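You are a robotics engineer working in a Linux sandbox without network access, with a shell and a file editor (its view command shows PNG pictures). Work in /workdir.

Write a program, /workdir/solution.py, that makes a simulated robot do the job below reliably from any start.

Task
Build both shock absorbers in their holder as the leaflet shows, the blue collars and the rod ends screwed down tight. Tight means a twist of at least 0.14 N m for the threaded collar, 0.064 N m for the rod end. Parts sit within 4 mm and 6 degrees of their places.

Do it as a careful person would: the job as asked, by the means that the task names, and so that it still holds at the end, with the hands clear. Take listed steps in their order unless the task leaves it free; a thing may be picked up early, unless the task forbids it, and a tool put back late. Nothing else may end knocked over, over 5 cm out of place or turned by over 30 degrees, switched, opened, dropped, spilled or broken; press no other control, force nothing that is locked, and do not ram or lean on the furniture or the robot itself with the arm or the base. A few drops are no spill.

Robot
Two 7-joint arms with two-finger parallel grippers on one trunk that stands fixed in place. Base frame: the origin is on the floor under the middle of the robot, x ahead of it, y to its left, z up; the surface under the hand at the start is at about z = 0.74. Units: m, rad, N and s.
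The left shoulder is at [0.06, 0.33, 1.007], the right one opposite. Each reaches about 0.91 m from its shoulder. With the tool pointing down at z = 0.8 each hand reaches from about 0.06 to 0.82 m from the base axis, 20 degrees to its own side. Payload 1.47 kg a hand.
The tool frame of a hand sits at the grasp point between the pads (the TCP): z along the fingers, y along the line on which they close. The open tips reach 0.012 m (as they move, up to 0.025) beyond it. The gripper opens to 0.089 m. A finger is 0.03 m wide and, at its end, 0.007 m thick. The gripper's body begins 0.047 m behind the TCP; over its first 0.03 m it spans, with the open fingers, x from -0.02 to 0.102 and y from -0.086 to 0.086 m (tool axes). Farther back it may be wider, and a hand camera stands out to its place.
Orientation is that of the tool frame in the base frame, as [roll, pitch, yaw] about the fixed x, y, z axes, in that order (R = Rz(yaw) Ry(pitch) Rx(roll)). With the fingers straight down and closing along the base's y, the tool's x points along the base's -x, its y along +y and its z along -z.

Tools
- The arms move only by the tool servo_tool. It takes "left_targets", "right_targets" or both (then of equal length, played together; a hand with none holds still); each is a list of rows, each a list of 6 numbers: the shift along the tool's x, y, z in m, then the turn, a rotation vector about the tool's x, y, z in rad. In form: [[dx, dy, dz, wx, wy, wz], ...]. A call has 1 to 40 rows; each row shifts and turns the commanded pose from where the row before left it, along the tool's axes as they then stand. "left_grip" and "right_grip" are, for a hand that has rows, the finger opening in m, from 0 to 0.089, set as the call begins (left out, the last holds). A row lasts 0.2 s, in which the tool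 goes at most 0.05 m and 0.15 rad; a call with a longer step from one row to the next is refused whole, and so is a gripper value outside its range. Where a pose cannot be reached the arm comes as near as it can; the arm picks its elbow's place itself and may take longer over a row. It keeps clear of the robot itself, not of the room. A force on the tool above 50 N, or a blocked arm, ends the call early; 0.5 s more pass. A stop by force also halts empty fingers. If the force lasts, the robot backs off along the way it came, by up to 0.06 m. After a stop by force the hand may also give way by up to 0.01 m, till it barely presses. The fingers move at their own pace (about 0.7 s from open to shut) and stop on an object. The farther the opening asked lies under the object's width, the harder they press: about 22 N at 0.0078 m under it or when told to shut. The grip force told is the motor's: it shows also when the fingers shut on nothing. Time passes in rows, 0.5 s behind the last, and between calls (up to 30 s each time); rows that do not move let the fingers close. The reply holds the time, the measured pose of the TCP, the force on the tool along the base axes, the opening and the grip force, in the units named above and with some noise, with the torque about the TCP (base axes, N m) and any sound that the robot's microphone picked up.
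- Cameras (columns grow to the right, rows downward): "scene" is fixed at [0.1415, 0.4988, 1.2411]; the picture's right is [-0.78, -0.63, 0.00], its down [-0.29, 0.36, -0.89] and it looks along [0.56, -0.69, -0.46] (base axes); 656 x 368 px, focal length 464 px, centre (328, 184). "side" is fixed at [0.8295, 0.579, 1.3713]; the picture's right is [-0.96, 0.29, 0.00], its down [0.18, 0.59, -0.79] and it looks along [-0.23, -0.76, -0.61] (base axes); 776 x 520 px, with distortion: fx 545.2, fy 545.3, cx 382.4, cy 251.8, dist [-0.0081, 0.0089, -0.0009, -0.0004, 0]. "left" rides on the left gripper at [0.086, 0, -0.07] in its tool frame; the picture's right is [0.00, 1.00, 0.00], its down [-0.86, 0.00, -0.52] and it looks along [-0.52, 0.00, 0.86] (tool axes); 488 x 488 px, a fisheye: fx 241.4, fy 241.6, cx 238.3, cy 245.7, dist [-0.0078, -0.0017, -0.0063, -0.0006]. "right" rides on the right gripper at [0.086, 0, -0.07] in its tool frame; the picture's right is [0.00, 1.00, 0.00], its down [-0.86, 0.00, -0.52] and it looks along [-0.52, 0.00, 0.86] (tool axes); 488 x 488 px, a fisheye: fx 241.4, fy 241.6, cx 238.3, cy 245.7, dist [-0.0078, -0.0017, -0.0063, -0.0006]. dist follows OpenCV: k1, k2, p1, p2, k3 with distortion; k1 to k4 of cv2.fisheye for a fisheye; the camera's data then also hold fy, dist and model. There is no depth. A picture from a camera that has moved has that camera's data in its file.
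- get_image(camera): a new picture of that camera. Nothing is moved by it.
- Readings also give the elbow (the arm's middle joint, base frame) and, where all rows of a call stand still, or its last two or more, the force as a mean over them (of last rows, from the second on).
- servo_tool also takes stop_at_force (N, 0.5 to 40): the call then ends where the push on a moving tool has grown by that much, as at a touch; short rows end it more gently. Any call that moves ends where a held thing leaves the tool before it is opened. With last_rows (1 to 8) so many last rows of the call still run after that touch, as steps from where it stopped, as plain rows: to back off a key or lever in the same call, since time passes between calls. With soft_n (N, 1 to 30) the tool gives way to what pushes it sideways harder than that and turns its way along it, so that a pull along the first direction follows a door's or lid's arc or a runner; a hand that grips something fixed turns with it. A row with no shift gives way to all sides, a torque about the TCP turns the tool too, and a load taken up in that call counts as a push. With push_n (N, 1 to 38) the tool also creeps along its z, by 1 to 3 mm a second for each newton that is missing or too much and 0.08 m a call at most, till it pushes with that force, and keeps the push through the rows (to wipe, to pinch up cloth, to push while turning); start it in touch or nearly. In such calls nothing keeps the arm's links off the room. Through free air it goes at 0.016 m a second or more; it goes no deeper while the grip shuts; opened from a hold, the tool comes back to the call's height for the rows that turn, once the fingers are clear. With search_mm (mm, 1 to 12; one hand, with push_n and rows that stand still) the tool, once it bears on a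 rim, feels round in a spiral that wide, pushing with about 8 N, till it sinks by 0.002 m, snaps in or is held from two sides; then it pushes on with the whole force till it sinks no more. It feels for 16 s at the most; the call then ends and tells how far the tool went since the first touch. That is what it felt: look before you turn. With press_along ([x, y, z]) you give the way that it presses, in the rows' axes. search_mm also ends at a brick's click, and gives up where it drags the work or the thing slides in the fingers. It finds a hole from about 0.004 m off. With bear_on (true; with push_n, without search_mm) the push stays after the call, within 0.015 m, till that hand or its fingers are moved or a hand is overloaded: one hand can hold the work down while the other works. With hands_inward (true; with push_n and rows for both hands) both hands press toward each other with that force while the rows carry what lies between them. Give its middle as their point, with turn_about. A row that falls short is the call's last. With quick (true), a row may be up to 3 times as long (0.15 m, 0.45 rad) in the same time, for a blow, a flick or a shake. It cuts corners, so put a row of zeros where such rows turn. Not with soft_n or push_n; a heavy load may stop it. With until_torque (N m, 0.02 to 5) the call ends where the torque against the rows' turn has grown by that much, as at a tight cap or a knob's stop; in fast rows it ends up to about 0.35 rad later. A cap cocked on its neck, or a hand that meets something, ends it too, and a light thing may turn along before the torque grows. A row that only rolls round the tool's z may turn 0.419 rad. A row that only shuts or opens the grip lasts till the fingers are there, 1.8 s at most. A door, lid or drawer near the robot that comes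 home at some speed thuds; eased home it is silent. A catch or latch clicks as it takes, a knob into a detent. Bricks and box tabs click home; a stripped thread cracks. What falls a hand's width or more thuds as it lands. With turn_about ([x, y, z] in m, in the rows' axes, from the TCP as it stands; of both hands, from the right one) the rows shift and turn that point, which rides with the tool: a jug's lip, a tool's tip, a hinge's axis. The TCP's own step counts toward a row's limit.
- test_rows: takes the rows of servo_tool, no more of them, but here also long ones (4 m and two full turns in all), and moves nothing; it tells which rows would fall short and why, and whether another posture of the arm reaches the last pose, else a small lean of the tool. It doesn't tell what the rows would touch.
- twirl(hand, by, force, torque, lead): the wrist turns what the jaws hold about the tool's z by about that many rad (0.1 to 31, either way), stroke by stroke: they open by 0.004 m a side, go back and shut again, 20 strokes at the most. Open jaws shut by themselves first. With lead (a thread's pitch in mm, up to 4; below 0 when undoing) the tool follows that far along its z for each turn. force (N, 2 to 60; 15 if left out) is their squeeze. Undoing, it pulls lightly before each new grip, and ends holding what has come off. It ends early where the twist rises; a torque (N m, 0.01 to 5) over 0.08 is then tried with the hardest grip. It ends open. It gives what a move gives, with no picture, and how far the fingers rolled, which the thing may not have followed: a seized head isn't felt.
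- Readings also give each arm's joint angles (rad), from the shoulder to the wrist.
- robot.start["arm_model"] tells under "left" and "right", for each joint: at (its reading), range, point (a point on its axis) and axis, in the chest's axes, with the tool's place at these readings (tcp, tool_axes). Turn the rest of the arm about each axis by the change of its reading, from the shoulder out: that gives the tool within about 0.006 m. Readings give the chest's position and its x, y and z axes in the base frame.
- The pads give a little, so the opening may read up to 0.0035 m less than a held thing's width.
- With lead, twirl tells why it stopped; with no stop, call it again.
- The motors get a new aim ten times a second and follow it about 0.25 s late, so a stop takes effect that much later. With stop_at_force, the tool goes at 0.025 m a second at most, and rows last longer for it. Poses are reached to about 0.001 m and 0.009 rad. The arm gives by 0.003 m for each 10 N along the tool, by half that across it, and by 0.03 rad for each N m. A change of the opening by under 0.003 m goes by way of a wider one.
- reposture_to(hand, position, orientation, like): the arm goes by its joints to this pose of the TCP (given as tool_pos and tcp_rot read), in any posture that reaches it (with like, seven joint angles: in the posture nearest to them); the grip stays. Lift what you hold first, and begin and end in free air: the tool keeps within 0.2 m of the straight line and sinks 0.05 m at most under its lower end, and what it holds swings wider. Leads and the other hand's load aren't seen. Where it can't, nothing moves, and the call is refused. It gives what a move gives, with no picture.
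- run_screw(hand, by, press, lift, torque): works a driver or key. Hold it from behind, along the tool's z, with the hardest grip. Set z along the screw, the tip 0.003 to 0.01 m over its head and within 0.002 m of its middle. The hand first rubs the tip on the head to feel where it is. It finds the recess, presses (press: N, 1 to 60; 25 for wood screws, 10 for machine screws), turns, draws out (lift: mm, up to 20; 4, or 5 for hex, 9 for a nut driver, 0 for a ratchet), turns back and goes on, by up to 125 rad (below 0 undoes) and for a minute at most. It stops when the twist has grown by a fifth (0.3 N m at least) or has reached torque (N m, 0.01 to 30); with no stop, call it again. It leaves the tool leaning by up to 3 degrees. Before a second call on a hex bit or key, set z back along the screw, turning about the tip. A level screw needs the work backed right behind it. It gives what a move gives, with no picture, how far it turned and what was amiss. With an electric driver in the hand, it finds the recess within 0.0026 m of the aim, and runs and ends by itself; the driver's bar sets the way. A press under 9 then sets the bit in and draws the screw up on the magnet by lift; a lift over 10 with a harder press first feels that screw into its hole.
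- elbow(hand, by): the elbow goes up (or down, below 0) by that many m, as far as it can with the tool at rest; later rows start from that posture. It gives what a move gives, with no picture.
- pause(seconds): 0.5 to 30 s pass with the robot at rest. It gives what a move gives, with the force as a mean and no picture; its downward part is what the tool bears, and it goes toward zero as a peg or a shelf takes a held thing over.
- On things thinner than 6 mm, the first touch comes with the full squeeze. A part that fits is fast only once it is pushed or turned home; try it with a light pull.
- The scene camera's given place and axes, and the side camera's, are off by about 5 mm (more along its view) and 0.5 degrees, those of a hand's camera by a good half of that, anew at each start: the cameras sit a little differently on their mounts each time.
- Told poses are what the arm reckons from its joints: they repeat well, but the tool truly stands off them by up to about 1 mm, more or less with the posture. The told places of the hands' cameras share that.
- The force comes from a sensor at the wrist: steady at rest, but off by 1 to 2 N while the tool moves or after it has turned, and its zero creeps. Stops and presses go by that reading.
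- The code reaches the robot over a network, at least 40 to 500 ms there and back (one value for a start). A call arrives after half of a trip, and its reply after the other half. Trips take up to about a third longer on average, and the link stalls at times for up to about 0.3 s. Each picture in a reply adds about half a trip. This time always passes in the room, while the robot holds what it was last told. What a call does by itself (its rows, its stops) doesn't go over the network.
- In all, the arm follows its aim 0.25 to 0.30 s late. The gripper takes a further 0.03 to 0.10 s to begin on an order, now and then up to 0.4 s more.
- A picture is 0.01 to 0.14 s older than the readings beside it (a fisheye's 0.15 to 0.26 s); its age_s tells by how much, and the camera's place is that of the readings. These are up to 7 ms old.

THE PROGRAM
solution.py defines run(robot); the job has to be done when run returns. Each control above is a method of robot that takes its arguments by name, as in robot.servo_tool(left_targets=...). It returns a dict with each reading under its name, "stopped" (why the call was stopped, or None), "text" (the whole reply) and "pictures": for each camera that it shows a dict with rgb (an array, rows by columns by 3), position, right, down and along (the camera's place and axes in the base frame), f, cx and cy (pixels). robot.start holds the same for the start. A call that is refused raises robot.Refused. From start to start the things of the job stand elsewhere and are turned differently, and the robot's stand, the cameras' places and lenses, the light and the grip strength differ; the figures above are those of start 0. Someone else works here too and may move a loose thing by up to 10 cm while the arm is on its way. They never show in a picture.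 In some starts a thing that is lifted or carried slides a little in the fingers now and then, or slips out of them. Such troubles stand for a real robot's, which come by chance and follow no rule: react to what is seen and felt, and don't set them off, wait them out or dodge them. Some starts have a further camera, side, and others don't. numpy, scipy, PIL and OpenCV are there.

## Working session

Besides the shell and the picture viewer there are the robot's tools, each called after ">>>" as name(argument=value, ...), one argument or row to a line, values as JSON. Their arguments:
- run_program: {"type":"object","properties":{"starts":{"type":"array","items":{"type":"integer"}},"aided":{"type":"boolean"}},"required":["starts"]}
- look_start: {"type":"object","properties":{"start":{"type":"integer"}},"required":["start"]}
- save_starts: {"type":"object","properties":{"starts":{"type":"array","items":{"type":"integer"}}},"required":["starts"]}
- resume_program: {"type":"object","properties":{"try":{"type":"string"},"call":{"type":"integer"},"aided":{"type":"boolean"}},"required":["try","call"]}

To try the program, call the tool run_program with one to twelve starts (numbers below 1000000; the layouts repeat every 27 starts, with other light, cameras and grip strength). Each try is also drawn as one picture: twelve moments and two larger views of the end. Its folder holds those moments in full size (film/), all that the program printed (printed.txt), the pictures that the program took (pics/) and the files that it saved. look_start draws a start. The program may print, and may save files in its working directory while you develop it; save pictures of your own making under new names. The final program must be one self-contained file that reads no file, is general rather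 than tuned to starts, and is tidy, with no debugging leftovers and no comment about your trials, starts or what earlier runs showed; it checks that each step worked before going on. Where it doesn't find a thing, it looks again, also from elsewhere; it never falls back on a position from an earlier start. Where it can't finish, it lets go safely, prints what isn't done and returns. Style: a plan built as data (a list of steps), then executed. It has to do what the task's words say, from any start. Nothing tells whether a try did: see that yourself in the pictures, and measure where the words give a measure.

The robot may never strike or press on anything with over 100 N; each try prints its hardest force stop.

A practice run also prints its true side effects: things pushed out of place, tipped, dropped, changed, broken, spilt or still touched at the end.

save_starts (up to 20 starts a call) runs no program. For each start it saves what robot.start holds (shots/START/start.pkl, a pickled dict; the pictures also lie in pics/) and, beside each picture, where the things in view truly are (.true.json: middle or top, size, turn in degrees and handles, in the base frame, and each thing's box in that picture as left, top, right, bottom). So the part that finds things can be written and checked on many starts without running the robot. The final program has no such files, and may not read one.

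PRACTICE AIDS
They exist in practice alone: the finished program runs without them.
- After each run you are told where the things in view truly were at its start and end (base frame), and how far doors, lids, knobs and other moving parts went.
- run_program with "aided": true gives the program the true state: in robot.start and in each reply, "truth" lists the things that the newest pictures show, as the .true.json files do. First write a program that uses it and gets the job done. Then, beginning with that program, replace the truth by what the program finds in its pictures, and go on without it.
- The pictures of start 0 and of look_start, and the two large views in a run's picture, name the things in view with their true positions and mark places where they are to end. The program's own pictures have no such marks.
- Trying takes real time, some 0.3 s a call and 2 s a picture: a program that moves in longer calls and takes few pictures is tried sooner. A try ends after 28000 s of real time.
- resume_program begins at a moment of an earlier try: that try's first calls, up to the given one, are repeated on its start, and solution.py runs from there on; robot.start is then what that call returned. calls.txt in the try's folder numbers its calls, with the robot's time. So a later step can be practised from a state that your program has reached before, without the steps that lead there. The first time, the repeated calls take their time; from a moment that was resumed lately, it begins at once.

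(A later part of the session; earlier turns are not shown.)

```bash
cd /workdir && cat src/a_head.py src/b_parts.py src/c_vision.py
```

```text
"""Builds two shock absorbers in their holder, in the order of the leaflet.

The hand cameras find the holder and the parts. A body is passed from one hand to the other
to stand it up; the other parts are gripped with the hand leaning, so that the rod passes
between the palm and the camera. Lengths are in metres unless multiplied by MM.
"""
from dataclasses import dataclass, field
from functools import lru_cache
from itertools import product
from operator import itemgetter

import cv2
import numpy as np
from scipy import ndimage
from scipy.optimize import least_squares
from scipy.spatial.distance import cdist
from scipy.spatial.transform import Rotation

MM = 0.001
DEG = np.pi / 180
X, Y, Z = np.eye(3)
TABLE = 0.74
HANDS = ("left", "right")
first = itemgetter(0)


class Trouble(Exception):
    """A step did not work out."""


# ---------------------------------------------------------------- geometry

def unit(vectors):
    return vectors / (np.linalg.norm(vectors, axis=-1, keepdims=True) + 1e-12)


def frame(position=(0, 0, 0), rotation=None):
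    """A pose as a 4x4 matrix."""
    pose = np.eye(4)
    pose[:3, 3] = position
    if rotation is not None:
        pose[:3, :3] = rotation
    return pose


def turn(vector):
    return Rotation.from_rotvec(vector).as_matrix()


def rotvec(rotation):
    return Rotation.from_matrix(rotation).as_rotvec()


def inverse(pose):
    return frame(-pose[:3, 3] @ pose[:3, :3], pose[:3, :3].T)


def apply(pose, points):
    return np.asarray(points) @ pose[:3, :3].T + pose[:3, 3]


def shifted(pose, by):
    return frame(by) @ pose


def at_least(pose, height):
    """The pose, raised if need be to a height over the table."""
    return shifted(pose, max(0.0, TABLE + height - pose[2, 3]) * Z)


def swung(pose, centre, vector):
    """The pose turned by a rotation vector about a point."""
    return frame(centre, turn(vector)) @ frame(-np.asarray(centre)) @ pose


def between(start, end, stride, sweep, least=1):
    """Evenly spaced poses after start up to end, at most stride (m) and sweep (rad) apart."""
    shift = end[:3, 3] - start[:3, 3]
    spin = rotvec(end[:3, :3] @ start[:3, :3].T)
    count = int(np.ceil(max(np.linalg.norm(shift) / stride, np.linalg.norm(spin) / sweep, least) - 1e-6))
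    return [frame(start[:3, 3] + shift * k / count, turn(spin * k / count) @ start[:3, :3])
            for k in range(1, count + 1)]


def heading(vector):
    return np.arctan2(vector[1], vector[0])


def level(angle):
    return np.stack([np.cos(angle), np.sin(angle), 0.0 * angle], -1)


def wrapped(angle, period=2 * np.pi):
    return (angle + period / 2) % period - period / 2


def apart(a, b):
    """Distance seen from above."""
    return np.hypot(a[0] - b[0], a[1] - b[1])


def attitude(azimuth, lean):
    """Tool axes with the camera toward the azimuth and the fingers leaning that way."""
    return turn(azimuth * Z) @ turn(-lean * Y) @ np.diag([1.0, -1.0, -1.0])


def tip_reach(opening):
    """How far the fingertips stand beyond the TCP; they swing on 55 mm links."""
    return np.sqrt(0.055 ** 2 - (opening / 2 - 0.009) ** 2) - 0.0298


# ---------------------------------------------------------------- the parts

@dataclass(frozen=True, eq=False)
class Drum:
    """A cylinder or prism of a part, in mm, and the tone in which it stands out in a picture."""
    tone: str
    radius: float
    foot: float
    top: float
    bore: float = 0.0
    flats: int = 0
    place: np.ndarray = field(default_factory=frame)


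@dataclass(frozen=True, eq=False)
class Kind:
    """A sort of part, with its origin in the middle of its foot and z along its axis.

    lies are its poses at rest on the table, the usual one first.
    width is what the fingers span and grip_at the height of their tips over the foot.
    entry and seat are the foot's heights over the table where it meets the shock and where it rests.
    """
    name: str
    tone: str
    drums: tuple
    lies: tuple
    width: float
    height: float
    grip_at: float
    entry: float
    seat: float


def kind_in_mm(name, drums, lies, **sizes):
    tone = next(drum.tone for drum in drums if drum.tone)
    return Kind(name, tone, tuple(drums), tuple(lies), **{key: size * MM for key, size in sizes.items()})


def lying(axis_height, middle):
    return frame([-middle * MM, 0, axis_height * MM], np.array([Z, -Y, X]).T)


UPRIGHT = frame()
CAP = Drum("blue", 13.7, 13, 25)
TUBE = Drum("", 12, 25, 80)
NUT = Drum("blue", 7, 81, 88.5, flats=6)
ROD = Drum("", 2.9, 88.5, 133)
ROD_TIP = Drum("bright", 2.4, 133, 134)
BODY_EYE = Drum("", 7, -4, 4, place=frame(7 * MM * Z, turn(90 * DEG * Y)))
BALL_EYE = Drum("black", 9, -4, 4, place=frame(24 * MM * Z, turn(90 * DEG * Y)))

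BODY = kind_in_mm("shock body", [BODY_EYE, CAP, TUBE, NUT, ROD], [lying(22, 19), lying(13.5, 19)],
                  width=24, height=134, grip_at=55, entry=20, seat=5)
COLLAR = kind_in_mm("threaded collar", [Drum("blue", 16.7, 0, 9, bore=12.2)], [UPRIGHT, lying(17, 4.5)],
                    width=34, height=9, grip_at=1, entry=86, seat=35.5)
SPACER = kind_in_mm("preload spacer", [Drum("metal", 16.5, 7.9, 8, bore=12.3)], [UPRIGHT, lying(16.5, 4)],
                    width=33, height=8, grip_at=1, entry=86, seat=40.3)
BUMP = kind_in_mm("bump stop", [Drum("yellow", 7.6, 0, 12)], [UPRIGHT, lying(7.6, 6)],
                  width=15.3, height=12, grip_at=1.5, entry=139, seat=93)
SPRING = kind_in_mm("coil spring", [Drum("red", 15.3, 0, 75, bore=12.6)], [UPRIGHT, lying(15.3, 37)],
                    width=31, height=75, grip_at=48, entry=86, seat=48.3)
CUP = kind_in_mm("spring cup", [Drum("", 12, 0, 5), Drum("dark", 16.5, 5, 13)], [UPRIGHT, lying(16.5, 9)],
                 width=33, height=13, grip_at=5.5, entry=139, seat=118.3)
ROD_END = kind_in_mm("rod end", [Drum("black", 6.3, 0, 16), BALL_EYE], [UPRIGHT, lying(6.3, 16)],
                     width=12.6, height=33, grip_at=6, entry=139, seat=138)

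PLATE = np.array([60, 160, 4]) * MM
SOCKET = Drum("", 18, 0, 28)
SOCKET_OFFSET = 42 * MM


# ---------------------------------------------------------------- pictures

TONES = {"blue": (-1, 0, 1), "yellow": (0.5, 0.5, -1), "red": (1, -1, 0), "black": (-0.2, -0.6, -0.2),
         "dark": (0.4, -1.1, -0.3), "bright": (0.4, 0.3, 0.3), "metal": (0.8, 0, 0.2), "plate": (1, -0.8, 0)}
MAT_COLOUR = np.array([86, 125, 108])
LAYERS = {"blue": [0], "yellow": [1], "red": [2], "black": [3], "dark": [3, 4], "metal": [5], "plate": [6]}


class View:
    """A fisheye picture with the place of its camera, corrected by how it sits on its mount."""

    def __init__(self, picture, lens, mount, balance, opening):
        self.raw = np.asarray(picture["rgb"], np.float32)
        self.focal = np.array([picture["f"], picture.get("fy", picture["f"])])
        self.centre = np.array([picture["cx"], picture["cy"]])
        self.dist = np.asarray(picture["dist"], float)
        self.told = camera_pose(picture)
        self.tool = self.told @ inverse(lens)
        self.remount(mount)
        self.clear = self.unhidden(opening)
        self.rebalance(balance)

    def remount(self, mount):
        self.pose = self.told @ frame(mount[:3], turn(mount[3:]))
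        self.eye = self.pose[:3, 3]

    def rebalance(self, balance):
        self.rgb = self.raw * np.float32(balance)
        self.layers = tone_layers(self.rgb, self.clear)

    def project(self, points):
        local = (points - self.eye) @ self.pose[:3, :3]
        off_axis = np.hypot(local[..., 0], local[..., 1]) + 1e-12
        angle = np.arctan2(off_axis, local[..., 2])
        bent = angle * np.polyval([*self.dist[::-1], 1], np.minimum(angle, 1.3) ** 2)
        return local[..., :2] * (bent / off_axis)[..., None] * self.focal + self.centre

    def unhidden(self, opening):
        """1 where the picture shows the room, 0 on the hand itself and outside the lens."""
        mask = np.zeros(self.raw.shape[:2], np.uint8)
        cv2.circle(mask, np.int32(self.centre), int(1.04 * self.focal[0]), 1, -1)
        for box in hand_boxes(opening)[:SEEN_BOXES]:
            pixels = self.project(apply(self.tool, box_points(box, 0.01)))
            cv2.fillConvexPoly(mask, cv2.convexHull(np.int32(pixels.round())), 0)
        return np.float32(cv2.erode(mask, np.ones((5, 5), np.uint8), borderValue=0))

    def sees(self, points):
        return sample(self.clear, self.project(points)) > 0.99


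def camera_pose(picture):
    axes = np.stack([picture[key] for key in ("right", "down", "along")], 1)
    return frame(picture["position"], Rotation.from_matrix(axes).as_matrix())


def ramp(values, none, full):
    return np.clip((values - none) / (full - none), 0, 1)


def tone_layers(rgb, clear):
    """How much each pixel belongs to each of the LAYERS, from 0 to 1.

    Lightness is weighted so that mat and table come out alike, and taken against its surroundings.
    """
    smooth = cv2.GaussianBlur(rgb, (0, 0), 0.7)
    grey = smooth.mean(2) + 5
    red, green, blue = np.moveaxis(smooth, 2, 0) / (3 * grey)
    light = grey * (1 + 2.7 * np.clip(green - red, 0, 0.13))
    unbiased = np.where(clear > 0, np.minimum(light, 255), np.indices(grey.shape).sum(0) % 2 * 255)
    light /= cv2.medianBlur(np.uint8(unbiased), 121) + 1.0
    colours = np.array([ramp(blue - green, 0.06, 0.12), ramp(np.minimum(red, green) - blue, 0.09, 0.17),
                        ramp(red - green - 0.4 * (green - blue), 0.02, 0.09)]) * ramp(grey, 30, 48)
    plain, pale = 1 - colours.max(0), ramp(red - green, -0.13, 0)
    return np.float32(np.dstack([*colours, plain * ramp(light, 0.62, 0.45), plain * ramp(light - 0.2 * pale, 0.68, 0.5),
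                                 plain * ramp(light, 1.04, 1.18) * ramp(pale, 0.3, 0.7), pale])) * clear[..., None]


def sample(image, pixels):
    return ndimage.map_coordinates(image, [pixels[..., 1], pixels[..., 0]], order=1)


def peaks(response, offsets, reach):
    """Offset and strength of the best peak in each row, with a liking for near ones."""
    inner = response[:, 1:-1]
    crest = (inner > response[:, :-2]) & (inner >= response[:, 2:]) & (np.abs(offsets[1:-1]) <= reach)
    best = np.argmax(inner * crest * np.exp(-0.5 * (offsets[1:-1] / reach) ** 2), 1)
    rows = np.arange(len(best))
    before, at, after = (response[rows, best + k] for k in range(3))
    fine = np.clip((before - after) / (before - 2 * at + after - 1e-9), -1, 1) * 0.125
    return offsets[best + 1] + fine, at * crest[rows, best]


# ---------------------------------------------------------------- outlines

def drum_outline(drum, eye):
    """Points, tangents and outward directions of a drum's silhouette as seen from the eye."""
    eye = apply(inverse(drum.place), eye) / MM
    angles = (np.arange(48) + 0.5) * 7.5 * DEG
    facing = angles - wrapped(angles, 2 * np.pi / drum.flats) if drum.flats else angles
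    normals, rim = level(facing), level(angles) / np.cos(angles - facing)[:, None]
    pieces = [np.zeros((3, 0, 3))]
    for radius, side in ((drum.radius, 1), (drum.bore, -1))[:2 if drum.bore else 1]:
        wall_seen = side * (normals @ eye - radius) > 0
        for height, end in ((drum.top, 1), (drum.foot, -1)):
            face_seen = end * (eye[2] - height) > 0
            edge = np.full(48, face_seen) if drum.tone in ("bright", "metal") else wall_seen != face_seen
            outward = side * normals if face_seen else 0.2 * side * normals + end * Z
            pieces.append(np.array([rim * radius + height * Z, np.cross(Z, normals), outward])[:, edge])
        if side > 0 and np.hypot(*eye[:2]) > 0.25 * abs(eye[2]) and drum.tone in ("blue", "yellow", "black", "dark"):
            heights = np.arange(drum.foot + 1, drum.top, 1.2)[:, None] * Z
            for sign in (1, -1):
                out = level(heading(eye) + sign * np.arccos(min(1, radius / np.hypot(*eye[:2]))))
                pieces.append(np.array(np.broadcast_arrays(rim[np.argmax(rim @ out)] * radius + heights, Z, out)))
    curve = np.concatenate(pieces, 1) @ drum.place[:3, :3].T
    curve[0] = curve[0] * MM + drum.place[:3, 3]
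    return curve


def covers(drum, points, eye, margin, from_behind=False):
    """Which lines of sight pass through the drum, grown by a margin in mm, before they reach the points."""
    points, eye = (apply(inverse(drum.place), where) / MM for where in (points, eye))
    ray = unit(eye - points) + 1e-9
    ends = (np.array([[drum.foot - margin], [drum.top + margin]]) - points[:, 2]) / ray[:, 2]
    first, last = np.maximum(np.sort(ends, 0), -np.inf if from_behind else 1.0)
    nearest = np.clip(-(points * ray)[:, :2].sum(1) / (ray[:, :2] ** 2).sum(1), first, last)
    radii = np.linalg.norm(points[:, :2] + np.array([nearest, first, last])[..., None] * ray[:, :2], axis=2)
    return (last > first) & (radii[0] < drum.radius + margin) & (radii[1:].max(0) > drum.bore - margin)


def drums_outline(drums):
    """The outline of a set of drums: a function from the eye to pieces (tone, curve)."""
    def outline(eye):
        for drum in drums:
            if drum.tone:
                curve = drum_outline(drum, eye)
                for other in drums:
                    if other is not drum:
                        curve = curve[:, ~covers(other, curve[0], eye, 0.5, other.tone == drum.tone == "black")]
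                yield drum.tone, curve
    return outline


def plate_outline(eye):
    for out, along in ((X, Y), (-X, Y), (Y, X), (-Y, X)):
        half_out, half_along = np.abs(out) @ PLATE / 2, along @ PLATE / 2
        height = PLATE[2] * (0.7 if eye @ out > half_out else 1)
        steps = np.arange(4 * MM - half_along, half_along - 3 * MM, 3 * MM)[:, None]
        yield "plate", np.broadcast_arrays(half_out * out + steps * along + height * Z, along, out)


# ---------------------------------------------------------------- fitting outlines to pictures

def find_edges(view, outline, pose, reach):
    """Model points in sight, their normals in the picture, the edges found there and their weights."""
    found = [np.zeros((0, 8))]
    offsets = np.arange(-reach - 2, reach + 2.01, 0.25)
    for tone, curve in outline(apply(inverse(pose), view.eye)):
        curve = np.asarray(curve) @ pose[:3, :3].T
        curve[0] += pose[:3, 3]
        points, tangents, outward = curve[:, view.sees(curve[0])]
        if len(points) < 3:
            continue
        pixels, ahead, outside = view.project(points + 0.1 * MM * np.array([0 * points, tangents, outward]))
        normals = unit((ahead - pixels)[:, ::-1] * [1, -1])
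        normals *= np.sign(((outside - pixels) * normals).sum(1, keepdims=True))
        rows = pixels[:, None] + offsets[:, None] * normals[:, None]
        colours = cv2.remap(view.rgb, np.float32(rows), None, cv2.INTER_LINEAR)
        fall = -4 * ndimage.gaussian_filter1d(colours @ TONES[tone], 3, axis=1, order=1, mode="nearest")
        offset, strength = peaks(fall * sample(view.clear, rows), offsets, reach)
        weight = np.clip(strength / max(np.percentile(strength, 60), 6.0), 0, 1) * (strength > 2.0)
        found.append(np.c_[points, normals, pixels + offset[:, None] * normals, weight])
    table = np.concatenate(found)
    return table[:, :3], table[:, 3:5], table[:, 5:7], table[:, 7]


def freedom(shifts=(), turns=(), about=(0, 0, 0)):
    """The ways in which a pose is in doubt, each scaled by how much; about is taken from its origin."""
    return np.array([[*v, 0, 0, 0] for v in shifts] + [[*np.cross(about, v), *v] for v in turns])


def varied(pose, twist):
    return frame(pose[:3, 3] + twist[:3], turn(twist[3:]) @ pose[:3, :3])


def fit(views, outline, guess, doubt, reaches=(6, 4, 2.5, 2, 1.5)):
    """The pose near the guess whose outline lies on the pictures' edges, and the share that does."""
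    amounts, pose, share = np.zeros(len(doubt)), guess, 0.0
    for reach in reaches:
        slopes, misses, weights = [], [], []
        for view in views:
            points, normals, edges, weight = find_edges(view, outline, pose, reach)
            pixels = view.project(points)
            moves = doubt[:, None, :3] + np.cross(doubt[:, None, 3:], points - pose[:3, 3])
            slopes.append(((view.project(points + 0.01 * moves) - pixels) * normals).sum(2).T / 0.01)
            misses.append(((edges - pixels) * normals).sum(1))
            weights.append(weight)
        slopes, misses, weights = (np.concatenate(parts) for parts in (slopes, misses, weights))
        if len(misses) < 12:
            return pose, 0.0
        step = np.zeros(len(doubt))
        for scale in np.linspace(reach, 0.3 * reach, 5):
            trust = weights / (1 + ((misses - slopes @ step) / scale) ** 2) ** 2
            step = np.linalg.solve((slopes.T * trust) @ slopes + 3 * np.eye(len(doubt)),
                                   (slopes.T * trust) @ misses - 3 * amounts)
        amounts = amounts + step
        pose = varied(guess, amounts @ doubt)
        share = np.mean((np.abs(misses - slopes @ step) < 1.0) & (weights > 0.25))
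    return pose, share


def calibrate(views_by_arm, holder):
    """Finds the holder, each camera's seat on its mount and its colour balance, all from the same views."""
    mount_doubt = np.array([3 * MM] * 3 + [0.3 * DEG] * 3)
    holder_doubt = freedom([0.02 * X, 0.02 * Y, 0.3 * MM * Z], [5 * DEG * Z])

    def assume(amounts):
        for (arm, views), mount in zip(views_by_arm.items(), amounts[4:].reshape(-1, 6)):
            arm.mount = mount * mount_doubt
            for view in views:
                view.remount(arm.mount)
        return varied(holder, amounts[:4] @ holder_doubt)

    def misses(amounts, pose, matches):
        change = assume(amounts) @ inverse(pose)
        return np.concatenate([np.tile(0.1 * amounts, 100)] + [
            ((view.project(apply(change, points)) - edges) * normals).sum(1) * weights
            for view, (points, normals, edges, weights) in matches])

    amounts = np.zeros(4 + 6 * len(views_by_arm))
    for reach in (10, 5, 2.5, 1.5):
        pose = assume(amounts)
        matches = [(view, find_edges(view, plate_outline, pose, reach))
                   for views in views_by_arm.values() for view in views]
        amounts = least_squares(misses, amounts, args=(pose, matches), loss="cauchy", f_scale=reach / 4).x
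    pose = assume(amounts)
    mat = apply(pose, box_points(((-0.12, 0.12), (-0.25, 0.25), (0, 0)), 0.01))
    for arm, views in views_by_arm.items():
        colours = [view.raw[tuple(np.int32(view.project(mat[view.sees(mat)])).T[::-1])] for view in views]
        arm.balance = MAT_COLOUR / np.median(np.concatenate(colours), 0)
        for view in views:
            view.rebalance(arm.balance)
    return pose
```

```bash
cd /workdir && cat src/d_find.py src/e_arm.py
```

```text
# ---------------------------------------------------------------- finding things on the table

CELL = 2 * MM
CELLS = [0.2, -0.7, TABLE] + CELL * np.dstack([*np.mgrid[:430, :620], np.zeros((430, 620))])
CIRCLE = level(np.arange(24) * 15 * DEG)


@dataclass(eq=False)
class Thing:
    """A loose part, its way of resting, and how well the pictures agreed with it."""
    kind: Kind
    pose: np.ndarray
    lie: np.ndarray = field(default_factory=lambda: UPRIGHT)
    score: float = 1.0

    @property
    def middle(self):
        return apply(self.pose, self.kind.height / 2 * Z)

    @property
    def upright(self):
        return self.pose[2, 2] > 0.9


def disc(radius):
    return cv2.getStructuringElement(cv2.MORPH_ELLIPSE, (2 * round(radius) + 1,) * 2)


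def sharpness(view, points):
    return (view.eye[2] - TABLE) / np.linalg.norm(points - view.eye, axis=-1) ** 2


def top_view(views, height):
    """The tone layers of a level plane over the table, each the median of its three best views."""
    points = CELLS + height * Z
    layers, merits = [], []
    for view in views + views[:1] * (3 - len(views)):
        pixels = np.float32(view.project(points))
        layers.append(cv2.remap(view.layers, pixels, None, cv2.INTER_LINEAR))
        merits.append((cv2.remap(view.clear, pixels, None, cv2.INTER_LINEAR) > 0.99) * sharpness(view, points))
    order = np.argsort(-np.array(merits), 0)[:3]
    seen = np.take_along_axis(np.array(merits), order, 0)[..., None] > 0
    best = np.take_along_axis(np.array(layers), order[..., None], 0)
    merged = np.where(seen[2], np.median(best, 0), best[0] * seen[0])
    return {tone: merged[..., channels].mean(2) for tone, channels in LAYERS.items()}


def contrast(layer, shape, band):
    """At each place, how much more of the layer lies inside the shape than in a band around it."""
    around = cv2.dilate(shape, disc(band)) - shape
    kernel = shape / max(shape.sum(), 1) - around / max(around.sum(), 1)
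    return np.atleast_3d(cv2.filter2D(layer, -1, kernel, borderType=cv2.BORDER_CONSTANT)).max(2)


def find_holder(view):
    """The pose of the pale plate on the green mat, or None."""
    pale = top_view([view], PLATE[2])["plate"]
    matches = []
    for yaw in np.arange(-20, 21, 5) * DEG:
        plate = (np.abs((CELLS[:91, :111] - CELLS[45, 55]) @ turn(yaw * Z)) < PLATE / 2).all(2)
        scores = contrast(pale, np.float32(plate), 8)
        matches.append((scores.max(), frame(CELLS.reshape(-1, 3)[scores.argmax()], turn(yaw * Z))))
    guess = max(matches, key=first)[1]
    pose, share = fit([view], plate_outline, guess, freedom(5 * MM * np.eye(3), [3 * DEG * Z]))
    return shifted(pose, (TABLE - pose[2, 3]) * Z) if share > 0.65 else None


def shadow(kind, pose, eye, centre, half):
    """A part's silhouette, cast from the eye on the level plane through the centre, in cells of 1 mm."""
    def cast(drum, radius, heights):
        points = apply(pose @ drum.place, MM * np.concatenate([radius * CIRCLE + z * Z for z in heights]))
        points = eye + (points - eye) * (centre[2] - eye[2]) / (points[:, 2:] - eye[2])
        corners = np.int32(16 * (3 * ((points - centre)[:, 1::-1] / MM + half) + 1))
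        return cv2.fillConvexPoly(np.zeros((6 * half + 3,) * 2, np.uint8), cv2.convexHull(corners), 255, shift=4)

    def depth(drum):
        return np.linalg.norm(apply(pose @ drum.place, (drum.foot + drum.top) / 2 * MM * Z) - eye)

    shape = 0
    for drum in sorted(kind.drums, key=depth, reverse=True):
        solid = cast(drum, drum.radius, [drum.foot, drum.top])
        if drum.bore:
            solid &= ~(cast(drum, drum.bore, [drum.foot]) & cast(drum, drum.bore, [drum.top]))
        shape = shape | solid if drum.tone else shape & ~solid
    return np.float32(cv2.resize(shape, (2 * half + 1,) * 2, interpolation=cv2.INTER_AREA)) / 255


def locate(views, kind, lie, spot, span=25):
    """The part in one way of resting, within span mm of a spot, as its silhouettes fit the best views."""
    centre = spot + apply(lie, kind.height / 2 * Z)[2] * Z
    hull = centre + 0.6 * kind.width * CIRCLE + np.multiply.outer([[1], [-1]], centre - spot)
    views = [view for view in views if view.sees(hull).mean() > 0.9]
    views = sorted(views, key=lambda view: -sharpness(view, centre))[:4]
    half = int(0.6 * max(kind.width, kind.height) / MM) + 12
    offsets = MM * np.dstack([*np.mgrid[-half - span:half + span + 1, -half - span:half + span + 1],
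                              np.zeros((2 * (half + span) + 1,) * 2)])
    planes = [cv2.remap(view.layers[..., LAYERS[kind.tone]], np.float32(view.project(centre + offsets)),
                        None, cv2.INTER_LINEAR) for view in views]

    def match(yaw, middle):
        pose = frame([*middle[:2], spot[2]], turn(yaw * Z)) @ lie
        scores = [contrast(plane, shadow(kind, pose, view.eye, middle, half), 4)[half:-half, half:-half]
                  for view, plane in zip(views, planes)]
        scores = np.sort(scores, 0)[int(len(views) > 2):].mean(0)
        weights = np.maximum(scores - scores.max() + 0.05, 0).ravel()
        middle = centre + np.average(offsets[half:-half, half:-half].reshape(-1, 3), 0, weights)
        return scores.max(), yaw, middle

    if not views:
        return Thing(kind, frame(spot) @ lie, lie, 0.0)
    step = 2 * np.pi if abs(lie[2, 2]) > 0.9 and kind is not ROD_END else 12 * DEG
    score, yaw, middle = max((match(yaw, centre) for yaw in np.arange(0, 2 * np.pi - 0.01, step)), key=first)
    for step in (step / 2, step / 4, step / 8):
        score, yaw, middle = max((match(yaw + change, middle) for change in (0, -step, step)), key=first)
    return Thing(kind, frame([*middle[:2], spot[2]], turn(yaw * Z)) @ lie, lie, score)


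def identify(views, kind, spot):
    """The part that best explains what lies near a spot, with a liking for its usual way of resting."""
    found = [locate(views, kind, lie, spot) for lie in kind.lies]
    return max(found, key=lambda thing: thing.score + 0.05 * (thing is found[0]))


def likely_spots(layer, kind, count):
    """Where the top view shows a blob of about the part's size."""
    radius = np.hypot(*np.mgrid[-12:13, -12:13]) * CELL
    bore = kind.drums[0].bore * MM if kind.height < kind.width else 0
    scores = contrast(layer, np.float32((radius >= bore) & (radius < kind.width / 2)), 3)
    tops = (scores == ndimage.maximum_filter(scores, 21)) & (scores > 0.12)
    return CELLS[tops][np.argsort(-scores[tops])[:count]]


# ---------------------------------------------------------------- the hand's shape

SEEN_BOXES = 9
LINK_RADIUS, ELBOW_BULGE, WRIST_BULGE = 0.055, 0.075, 0.02


def hand_boxes(opening):
    """Boxes (x, y and z spans, tool axes) that cover the hand; its camera sees the first ones."""
    half, tip = opening / 2, tip_reach(opening)
    finger = [((-0.015, 0.015), (half, half + 0.007), (tip - 0.012, tip)),
              ((-0.015, 0.015), (half, half + 0.014), (tip - 0.040, tip - 0.012)),
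              ((-0.014, 0.014), (half, half + 0.022), (-0.047, tip - 0.040)),
              ((-0.007, 0.007), (half + 0.02, 0.057 + 0.66 * half), (-0.07, tip - 0.052))]
    mirrored = [(x, (-y[1], -y[0]), z) for x, y, z in finger]
    return finger + mirrored + [((-0.024, 0.031), (-0.053, 0.053), (-0.082, -0.047)),
                                ((-0.038, 0.038), (-0.055, 0.055), (-0.200, -0.082)),
                                ((-0.056, -0.03), (-0.018, 0.018), (-0.122, -0.082)),
                                ((0.072, 0.112), (-0.016, 0.016), (-0.100, -0.064))]


def box_points(box, spacing):
    """Points on the faces of a box."""
    axes = [np.linspace(low, high, int(np.ceil((high - low) / spacing)) + 1) for low, high in box]
    grid = np.stack(np.meshgrid(*axes, indexing="ij"), -1)
    face = np.ones(grid.shape[:3], bool)
    face[1:-1, 1:-1, 1:-1] = False
    return grid[face]


@lru_cache(maxsize=None)
def hand_points(opening_mm):
    boxes = hand_boxes(opening_mm * MM)
    return np.concatenate([box_points(box, 0.005 if box[2][1] > 0 else 0.012) for box in boxes])


# ---------------------------------------------------------------- the arms

LEVERS = np.array([0.7, 0.7, 0.5, 0.5, 0.3, 0.3, 0.12])


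class Chain:
    """Kinematics of one arm."""

    def __init__(self, start, hand):
        model = start["arm_model"][hand]
        chest = frame(start["chest position"], np.transpose(start["chest axes"]))
        self.home = np.array(model["at"])
        self.low, self.high = np.array(model["range"]).T
        self.points = apply(chest, model["point"])
        self.axes = unit(np.array(model["axis"]) @ chest[:3, :3].T)
        self.tool = chest @ frame(model["tcp"], Rotation.from_matrix(np.transpose(model["tool_axes"])).as_matrix())
        self.cross = np.cross(np.eye(3), self.axes[:, None])
        self.shoulder = self.points[0]

    def forward(self, joints):
        """The tool's pose and each joint's point and axis."""
        change = (joints - self.home)[:, None, None]
        turns = np.eye(3) + np.sin(change) * self.cross + (1 - np.cos(change)) * self.cross @ self.cross
        rotation, shift = np.eye(3), np.zeros(3)
        points, axes = np.empty((7, 3)), np.empty((7, 3))
        for i in range(7):
            points[i], axes[i] = rotation @ self.points[i] + shift, rotation @ self.axes[i]
            rotation = rotation @ turns[i]
            shift = points[i] - rotation @ self.points[i]
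        return frame(shift, rotation) @ self.tool, points, axes

    def follow(self, joints, goal, rounds=8, shoulder_turn=None):
        """The joints that reach the goal by the least change, or else with the first one as given; or None."""
        for i in range(rounds):
            pose, points, axes = self.forward(joints)
            error = np.r_[goal[:3, 3] - pose[:3, 3], 0.3 * rotvec(goal[:3, :3] @ pose[:3, :3].T)]
            slopes = np.r_[np.cross(axes, pose[:3, 3] - points).T, 0.3 * axes.T]
            wish = np.zeros(7)
            if shoulder_turn is not None and i < 0.7 * rounds:
                wish[0] = 1.6 * (shoulder_turn - joints[0])
            step = wish + slopes.T @ np.linalg.solve(slopes @ slopes.T + 1e-4 * np.eye(6), error - slopes @ wish)
            if np.linalg.norm(error) < 0.3 * MM and np.abs(step).max() < 0.01:
                return joints
            joints = np.clip(joints + step / max(1, np.abs(step).max() / 0.4), self.low + 0.08, self.high - 0.08)
        return None

    def posture(self, goal):
        """Joints for the goal with the elbow up and tucked in and the wrist well bent, or None."""
        wrist = apply(goal, -0.247 * Z) - self.shoulder
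        if not 0.25 < np.linalg.norm(wrist) < 0.725:
            return None
        side, sense = np.sign(self.shoulder[1]), np.sign(self.axes[0, 2])
        tuck = side * np.clip(0.15 + side * heading(wrist), 0, 0.18) * ramp(np.hypot(*wrist[:2]), 0.36, 0.48)
        joints = np.array([sense * heading(wrist), 0.2, 0, 1.6, 0, 1.2, 0])
        pose, _, axes = self.forward(joints)
        roll = np.arctan2(np.cross(pose[:3, 1], goal[:3, 1]) @ axes[6], pose[:3, 1] @ goal[:3, 1])
        joints[6] = np.clip(roll, -2.9, 2.9)
        joints = self.follow(joints, goal, rounds=40, shoulder_turn=joints[0] - sense * tuck)
        if joints is None or not 0.5 < joints[3] < 2.7 or joints[5] < 0.3 or abs(joints[4]) > 1.9:
            return None
        return joints if abs(joints[6]) < 2.85 else None

    def track(self, joints, way):
        """The joints along straight lines through the poses, as the arm follows them, or None."""
        course, start = [joints], self.forward(joints)[0]
        for end in way:
            for pose in between(start, end, 0.03, 0.15):
                course.append(self.follow(course[-1], pose))
                if course[-1] is None:
                    return None
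            start = end
        return course

    def sweep(self, start, end):
        """Joints at even steps from one posture to another."""
        return np.linspace(start, end, int(np.abs((end - start) * LEVERS).max() / 0.025) + 3)[1:]


class Link:
    """Calls to the robot, and its latest readings."""

    def __init__(self, robot):
        self.robot = robot
        self.readings = dict(robot.start)

    def __call__(self, control, **arguments):
        try:
            reply = getattr(self.robot, control)(**arguments)
        except self.robot.Refused as refusal:
            raise Trouble(f"{control} was refused: {refusal}") from refusal
        self.readings.update(reply)
        return reply


class Arm:
    """One arm with its gripper and camera.

    aim is the pose that it was last told to take; held is the part in its fingers, posed in tool axes.
    """

    def __init__(self, link, hand):
        self.link, self.hand = link, hand
        self.side = 1 if hand == "left" else -1
        self.chain = Chain(link.readings, hand)
        self.aim = self.pose
        picture = link.robot.start["pictures"][hand]
        self.lens = inverse(self.pose) @ camera_pose(picture)
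        self.mount = np.zeros(6)
        self.balance = 150 / np.percentile(picture["rgb"], 85, axis=(0, 1))
        self.held = None
        self.parking = frame([0.38, 0.36 * self.side, 1.02], attitude(0.0, 0.0))

    def reading(self, name):
        return np.array(self.link.readings[f"{self.hand}_{name}"], float)

    @property
    def pose(self):
        return frame(self.reading("tool_pos"), Rotation.from_euler("xyz", self.reading("tcp_rot")).as_matrix())

    @property
    def joints(self):
        return self.reading("joint angles")

    @property
    def opening(self):
        return float(self.reading("gripper_width"))

    @property
    def force(self):
        return self.reading("wrist_force")

    @property
    def lag(self):
        return np.linalg.norm((self.pose - self.aim)[:3, 3])

    def row_to(self, pose):
        """Advances the aim to the pose by one row, rounded as the robot rounds it."""
        step = inverse(self.aim) @ pose
        row = np.r_[step[:3, 3], rotvec(step[:3, :3])].round(4)
        self.aim = self.aim @ frame(row[:3], turn(row[3:]))
        return row.tolist()

    def glide(self, *way, stride=0.04, sweep=0.14, grip=None, rest=0, **options):
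        """Goes through the poses in straight lines. Returns why it was stopped, or None."""
        poses, joints = [self.aim], self.joints
        for goal in way:
            for pose in between(poses[-1], goal, stride, sweep):
                after = self.chain.follow(joints, pose)
                after = joints if after is None else after
                poses += between(poses[-1], pose, stride, sweep, max(1, np.abs(after - joints).max() / 0.15))
                joints = after
        poses += [poses[-1]] * rest
        if grip is not None:
            options[f"{self.hand}_grip"] = float(np.clip(grip, 0, 0.089))
        for begin in range(0, len(poses) - 1, 40):
            batch = poses[begin:begin + 41]
            rows = [self.row_to(pose) for pose in batch[1:]]
            stopped = self.link("servo_tool", **{f"{self.hand}_targets": rows}, **options)["stopped"]
            if stopped and "measured one" in stopped:
                self.aim = self.pose
            elif stopped:
                line = unit(batch[-1][:3, 3] - batch[0][:3, 3])
                self.aim = shifted(self.aim, line * (line @ (self.pose - self.aim)[:3, 3]))
            if self.lag > 10 * MM or np.linalg.norm(rotvec(self.aim[:3, :3].T @ self.pose[:3, :3])) > 0.03:
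                self.aim = self.pose
            self.check_hold()
            if stopped:
                return stopped
        return None

    def check_hold(self):
        if self.held and self.opening < 0.4 * self.held.kind.width:
            name, self.held = self.held.kind.name, None
            raise Trouble(f"the {name} has slipped out of the {self.hand} hand")

    def move(self, *way, **options):
        """Like glide, through air that ought to be free."""
        stopped = self.glide(*way, **options)
        if not stopped and 1.5 * MM < self.lag < 10 * MM:
            self.aim = self.pose
            stopped = self.glide(way[-1])
        if stopped or np.linalg.norm((self.pose - way[-1])[:3, 3]) > 5 * MM:
            raise Trouble(f"the {self.hand} hand did not get there: {stopped or 'it fell short'}")

    def feel(self, by, force, stride=1.5 * MM):
        """Shifts until something pushes back. Returns whether something did."""
        return bool(self.glide(shifted(self.aim, by), stride=stride, stop_at_force=force))

    def grip(self, opening):
        self.glide(grip=opening, rest=1)

    def release(self):
        self.held = None
        self.grip(self.opening + 12 * MM)

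    @property
    def load(self):
        """The pose of the held part."""
        return self.pose @ self.held.pose

    def bring(self, point, goal):
        """Shifts until a point that rides with the tool is at the goal."""
        for _ in range(3):
            miss = goal - apply(self.pose, point)
            if np.hypot(*miss[:2]) < 0.55 * MM and abs(miss[2]) < 1.5 * MM:
                break
            self.move(shifted(self.aim, miss))

    def rise(self, height):
        if self.aim[2, 3] < TABLE + height - 2 * MM:
            self.move(at_least(self.aim, height), stride=0.025)

    def swing(self, goal):
        """Goes to the goal by the joints, ending in its usual posture."""
        joints = self.chain.posture(goal)
        angles = Rotation.from_matrix(goal[:3, :3]).as_euler("xyz")
        try:
            stopped = self.link("reposture_to", hand=self.hand, position=goal[:3, 3].tolist(),
                                orientation=angles.tolist(), like=joints.tolist())["stopped"]
        except Trouble:
            self.move(*[self.chain.forward(one)[0] for one in self.chain.sweep(self.joints, joints)[:-1]], goal)
            return
        self.aim = self.pose
        self.check_hold()
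        if stopped:
            raise Trouble(f"the {self.hand} arm was stopped: {stopped}")

    def twirl(self, angle, pitch, torque):
        """Screws on what is between the fingers. Returns whether the twist rose to the torque."""
        stopped = self.link("twirl", hand=self.hand, by=angle, lead=pitch / MM, torque=torque)["stopped"]
        self.aim = self.pose
        return "torque asked for" in (stopped or "")

    def look(self):
        picture = self.link("get_image", camera=self.hand)["pictures"][self.hand]
        return View(picture, self.lens, self.mount, self.balance, self.opening)
```

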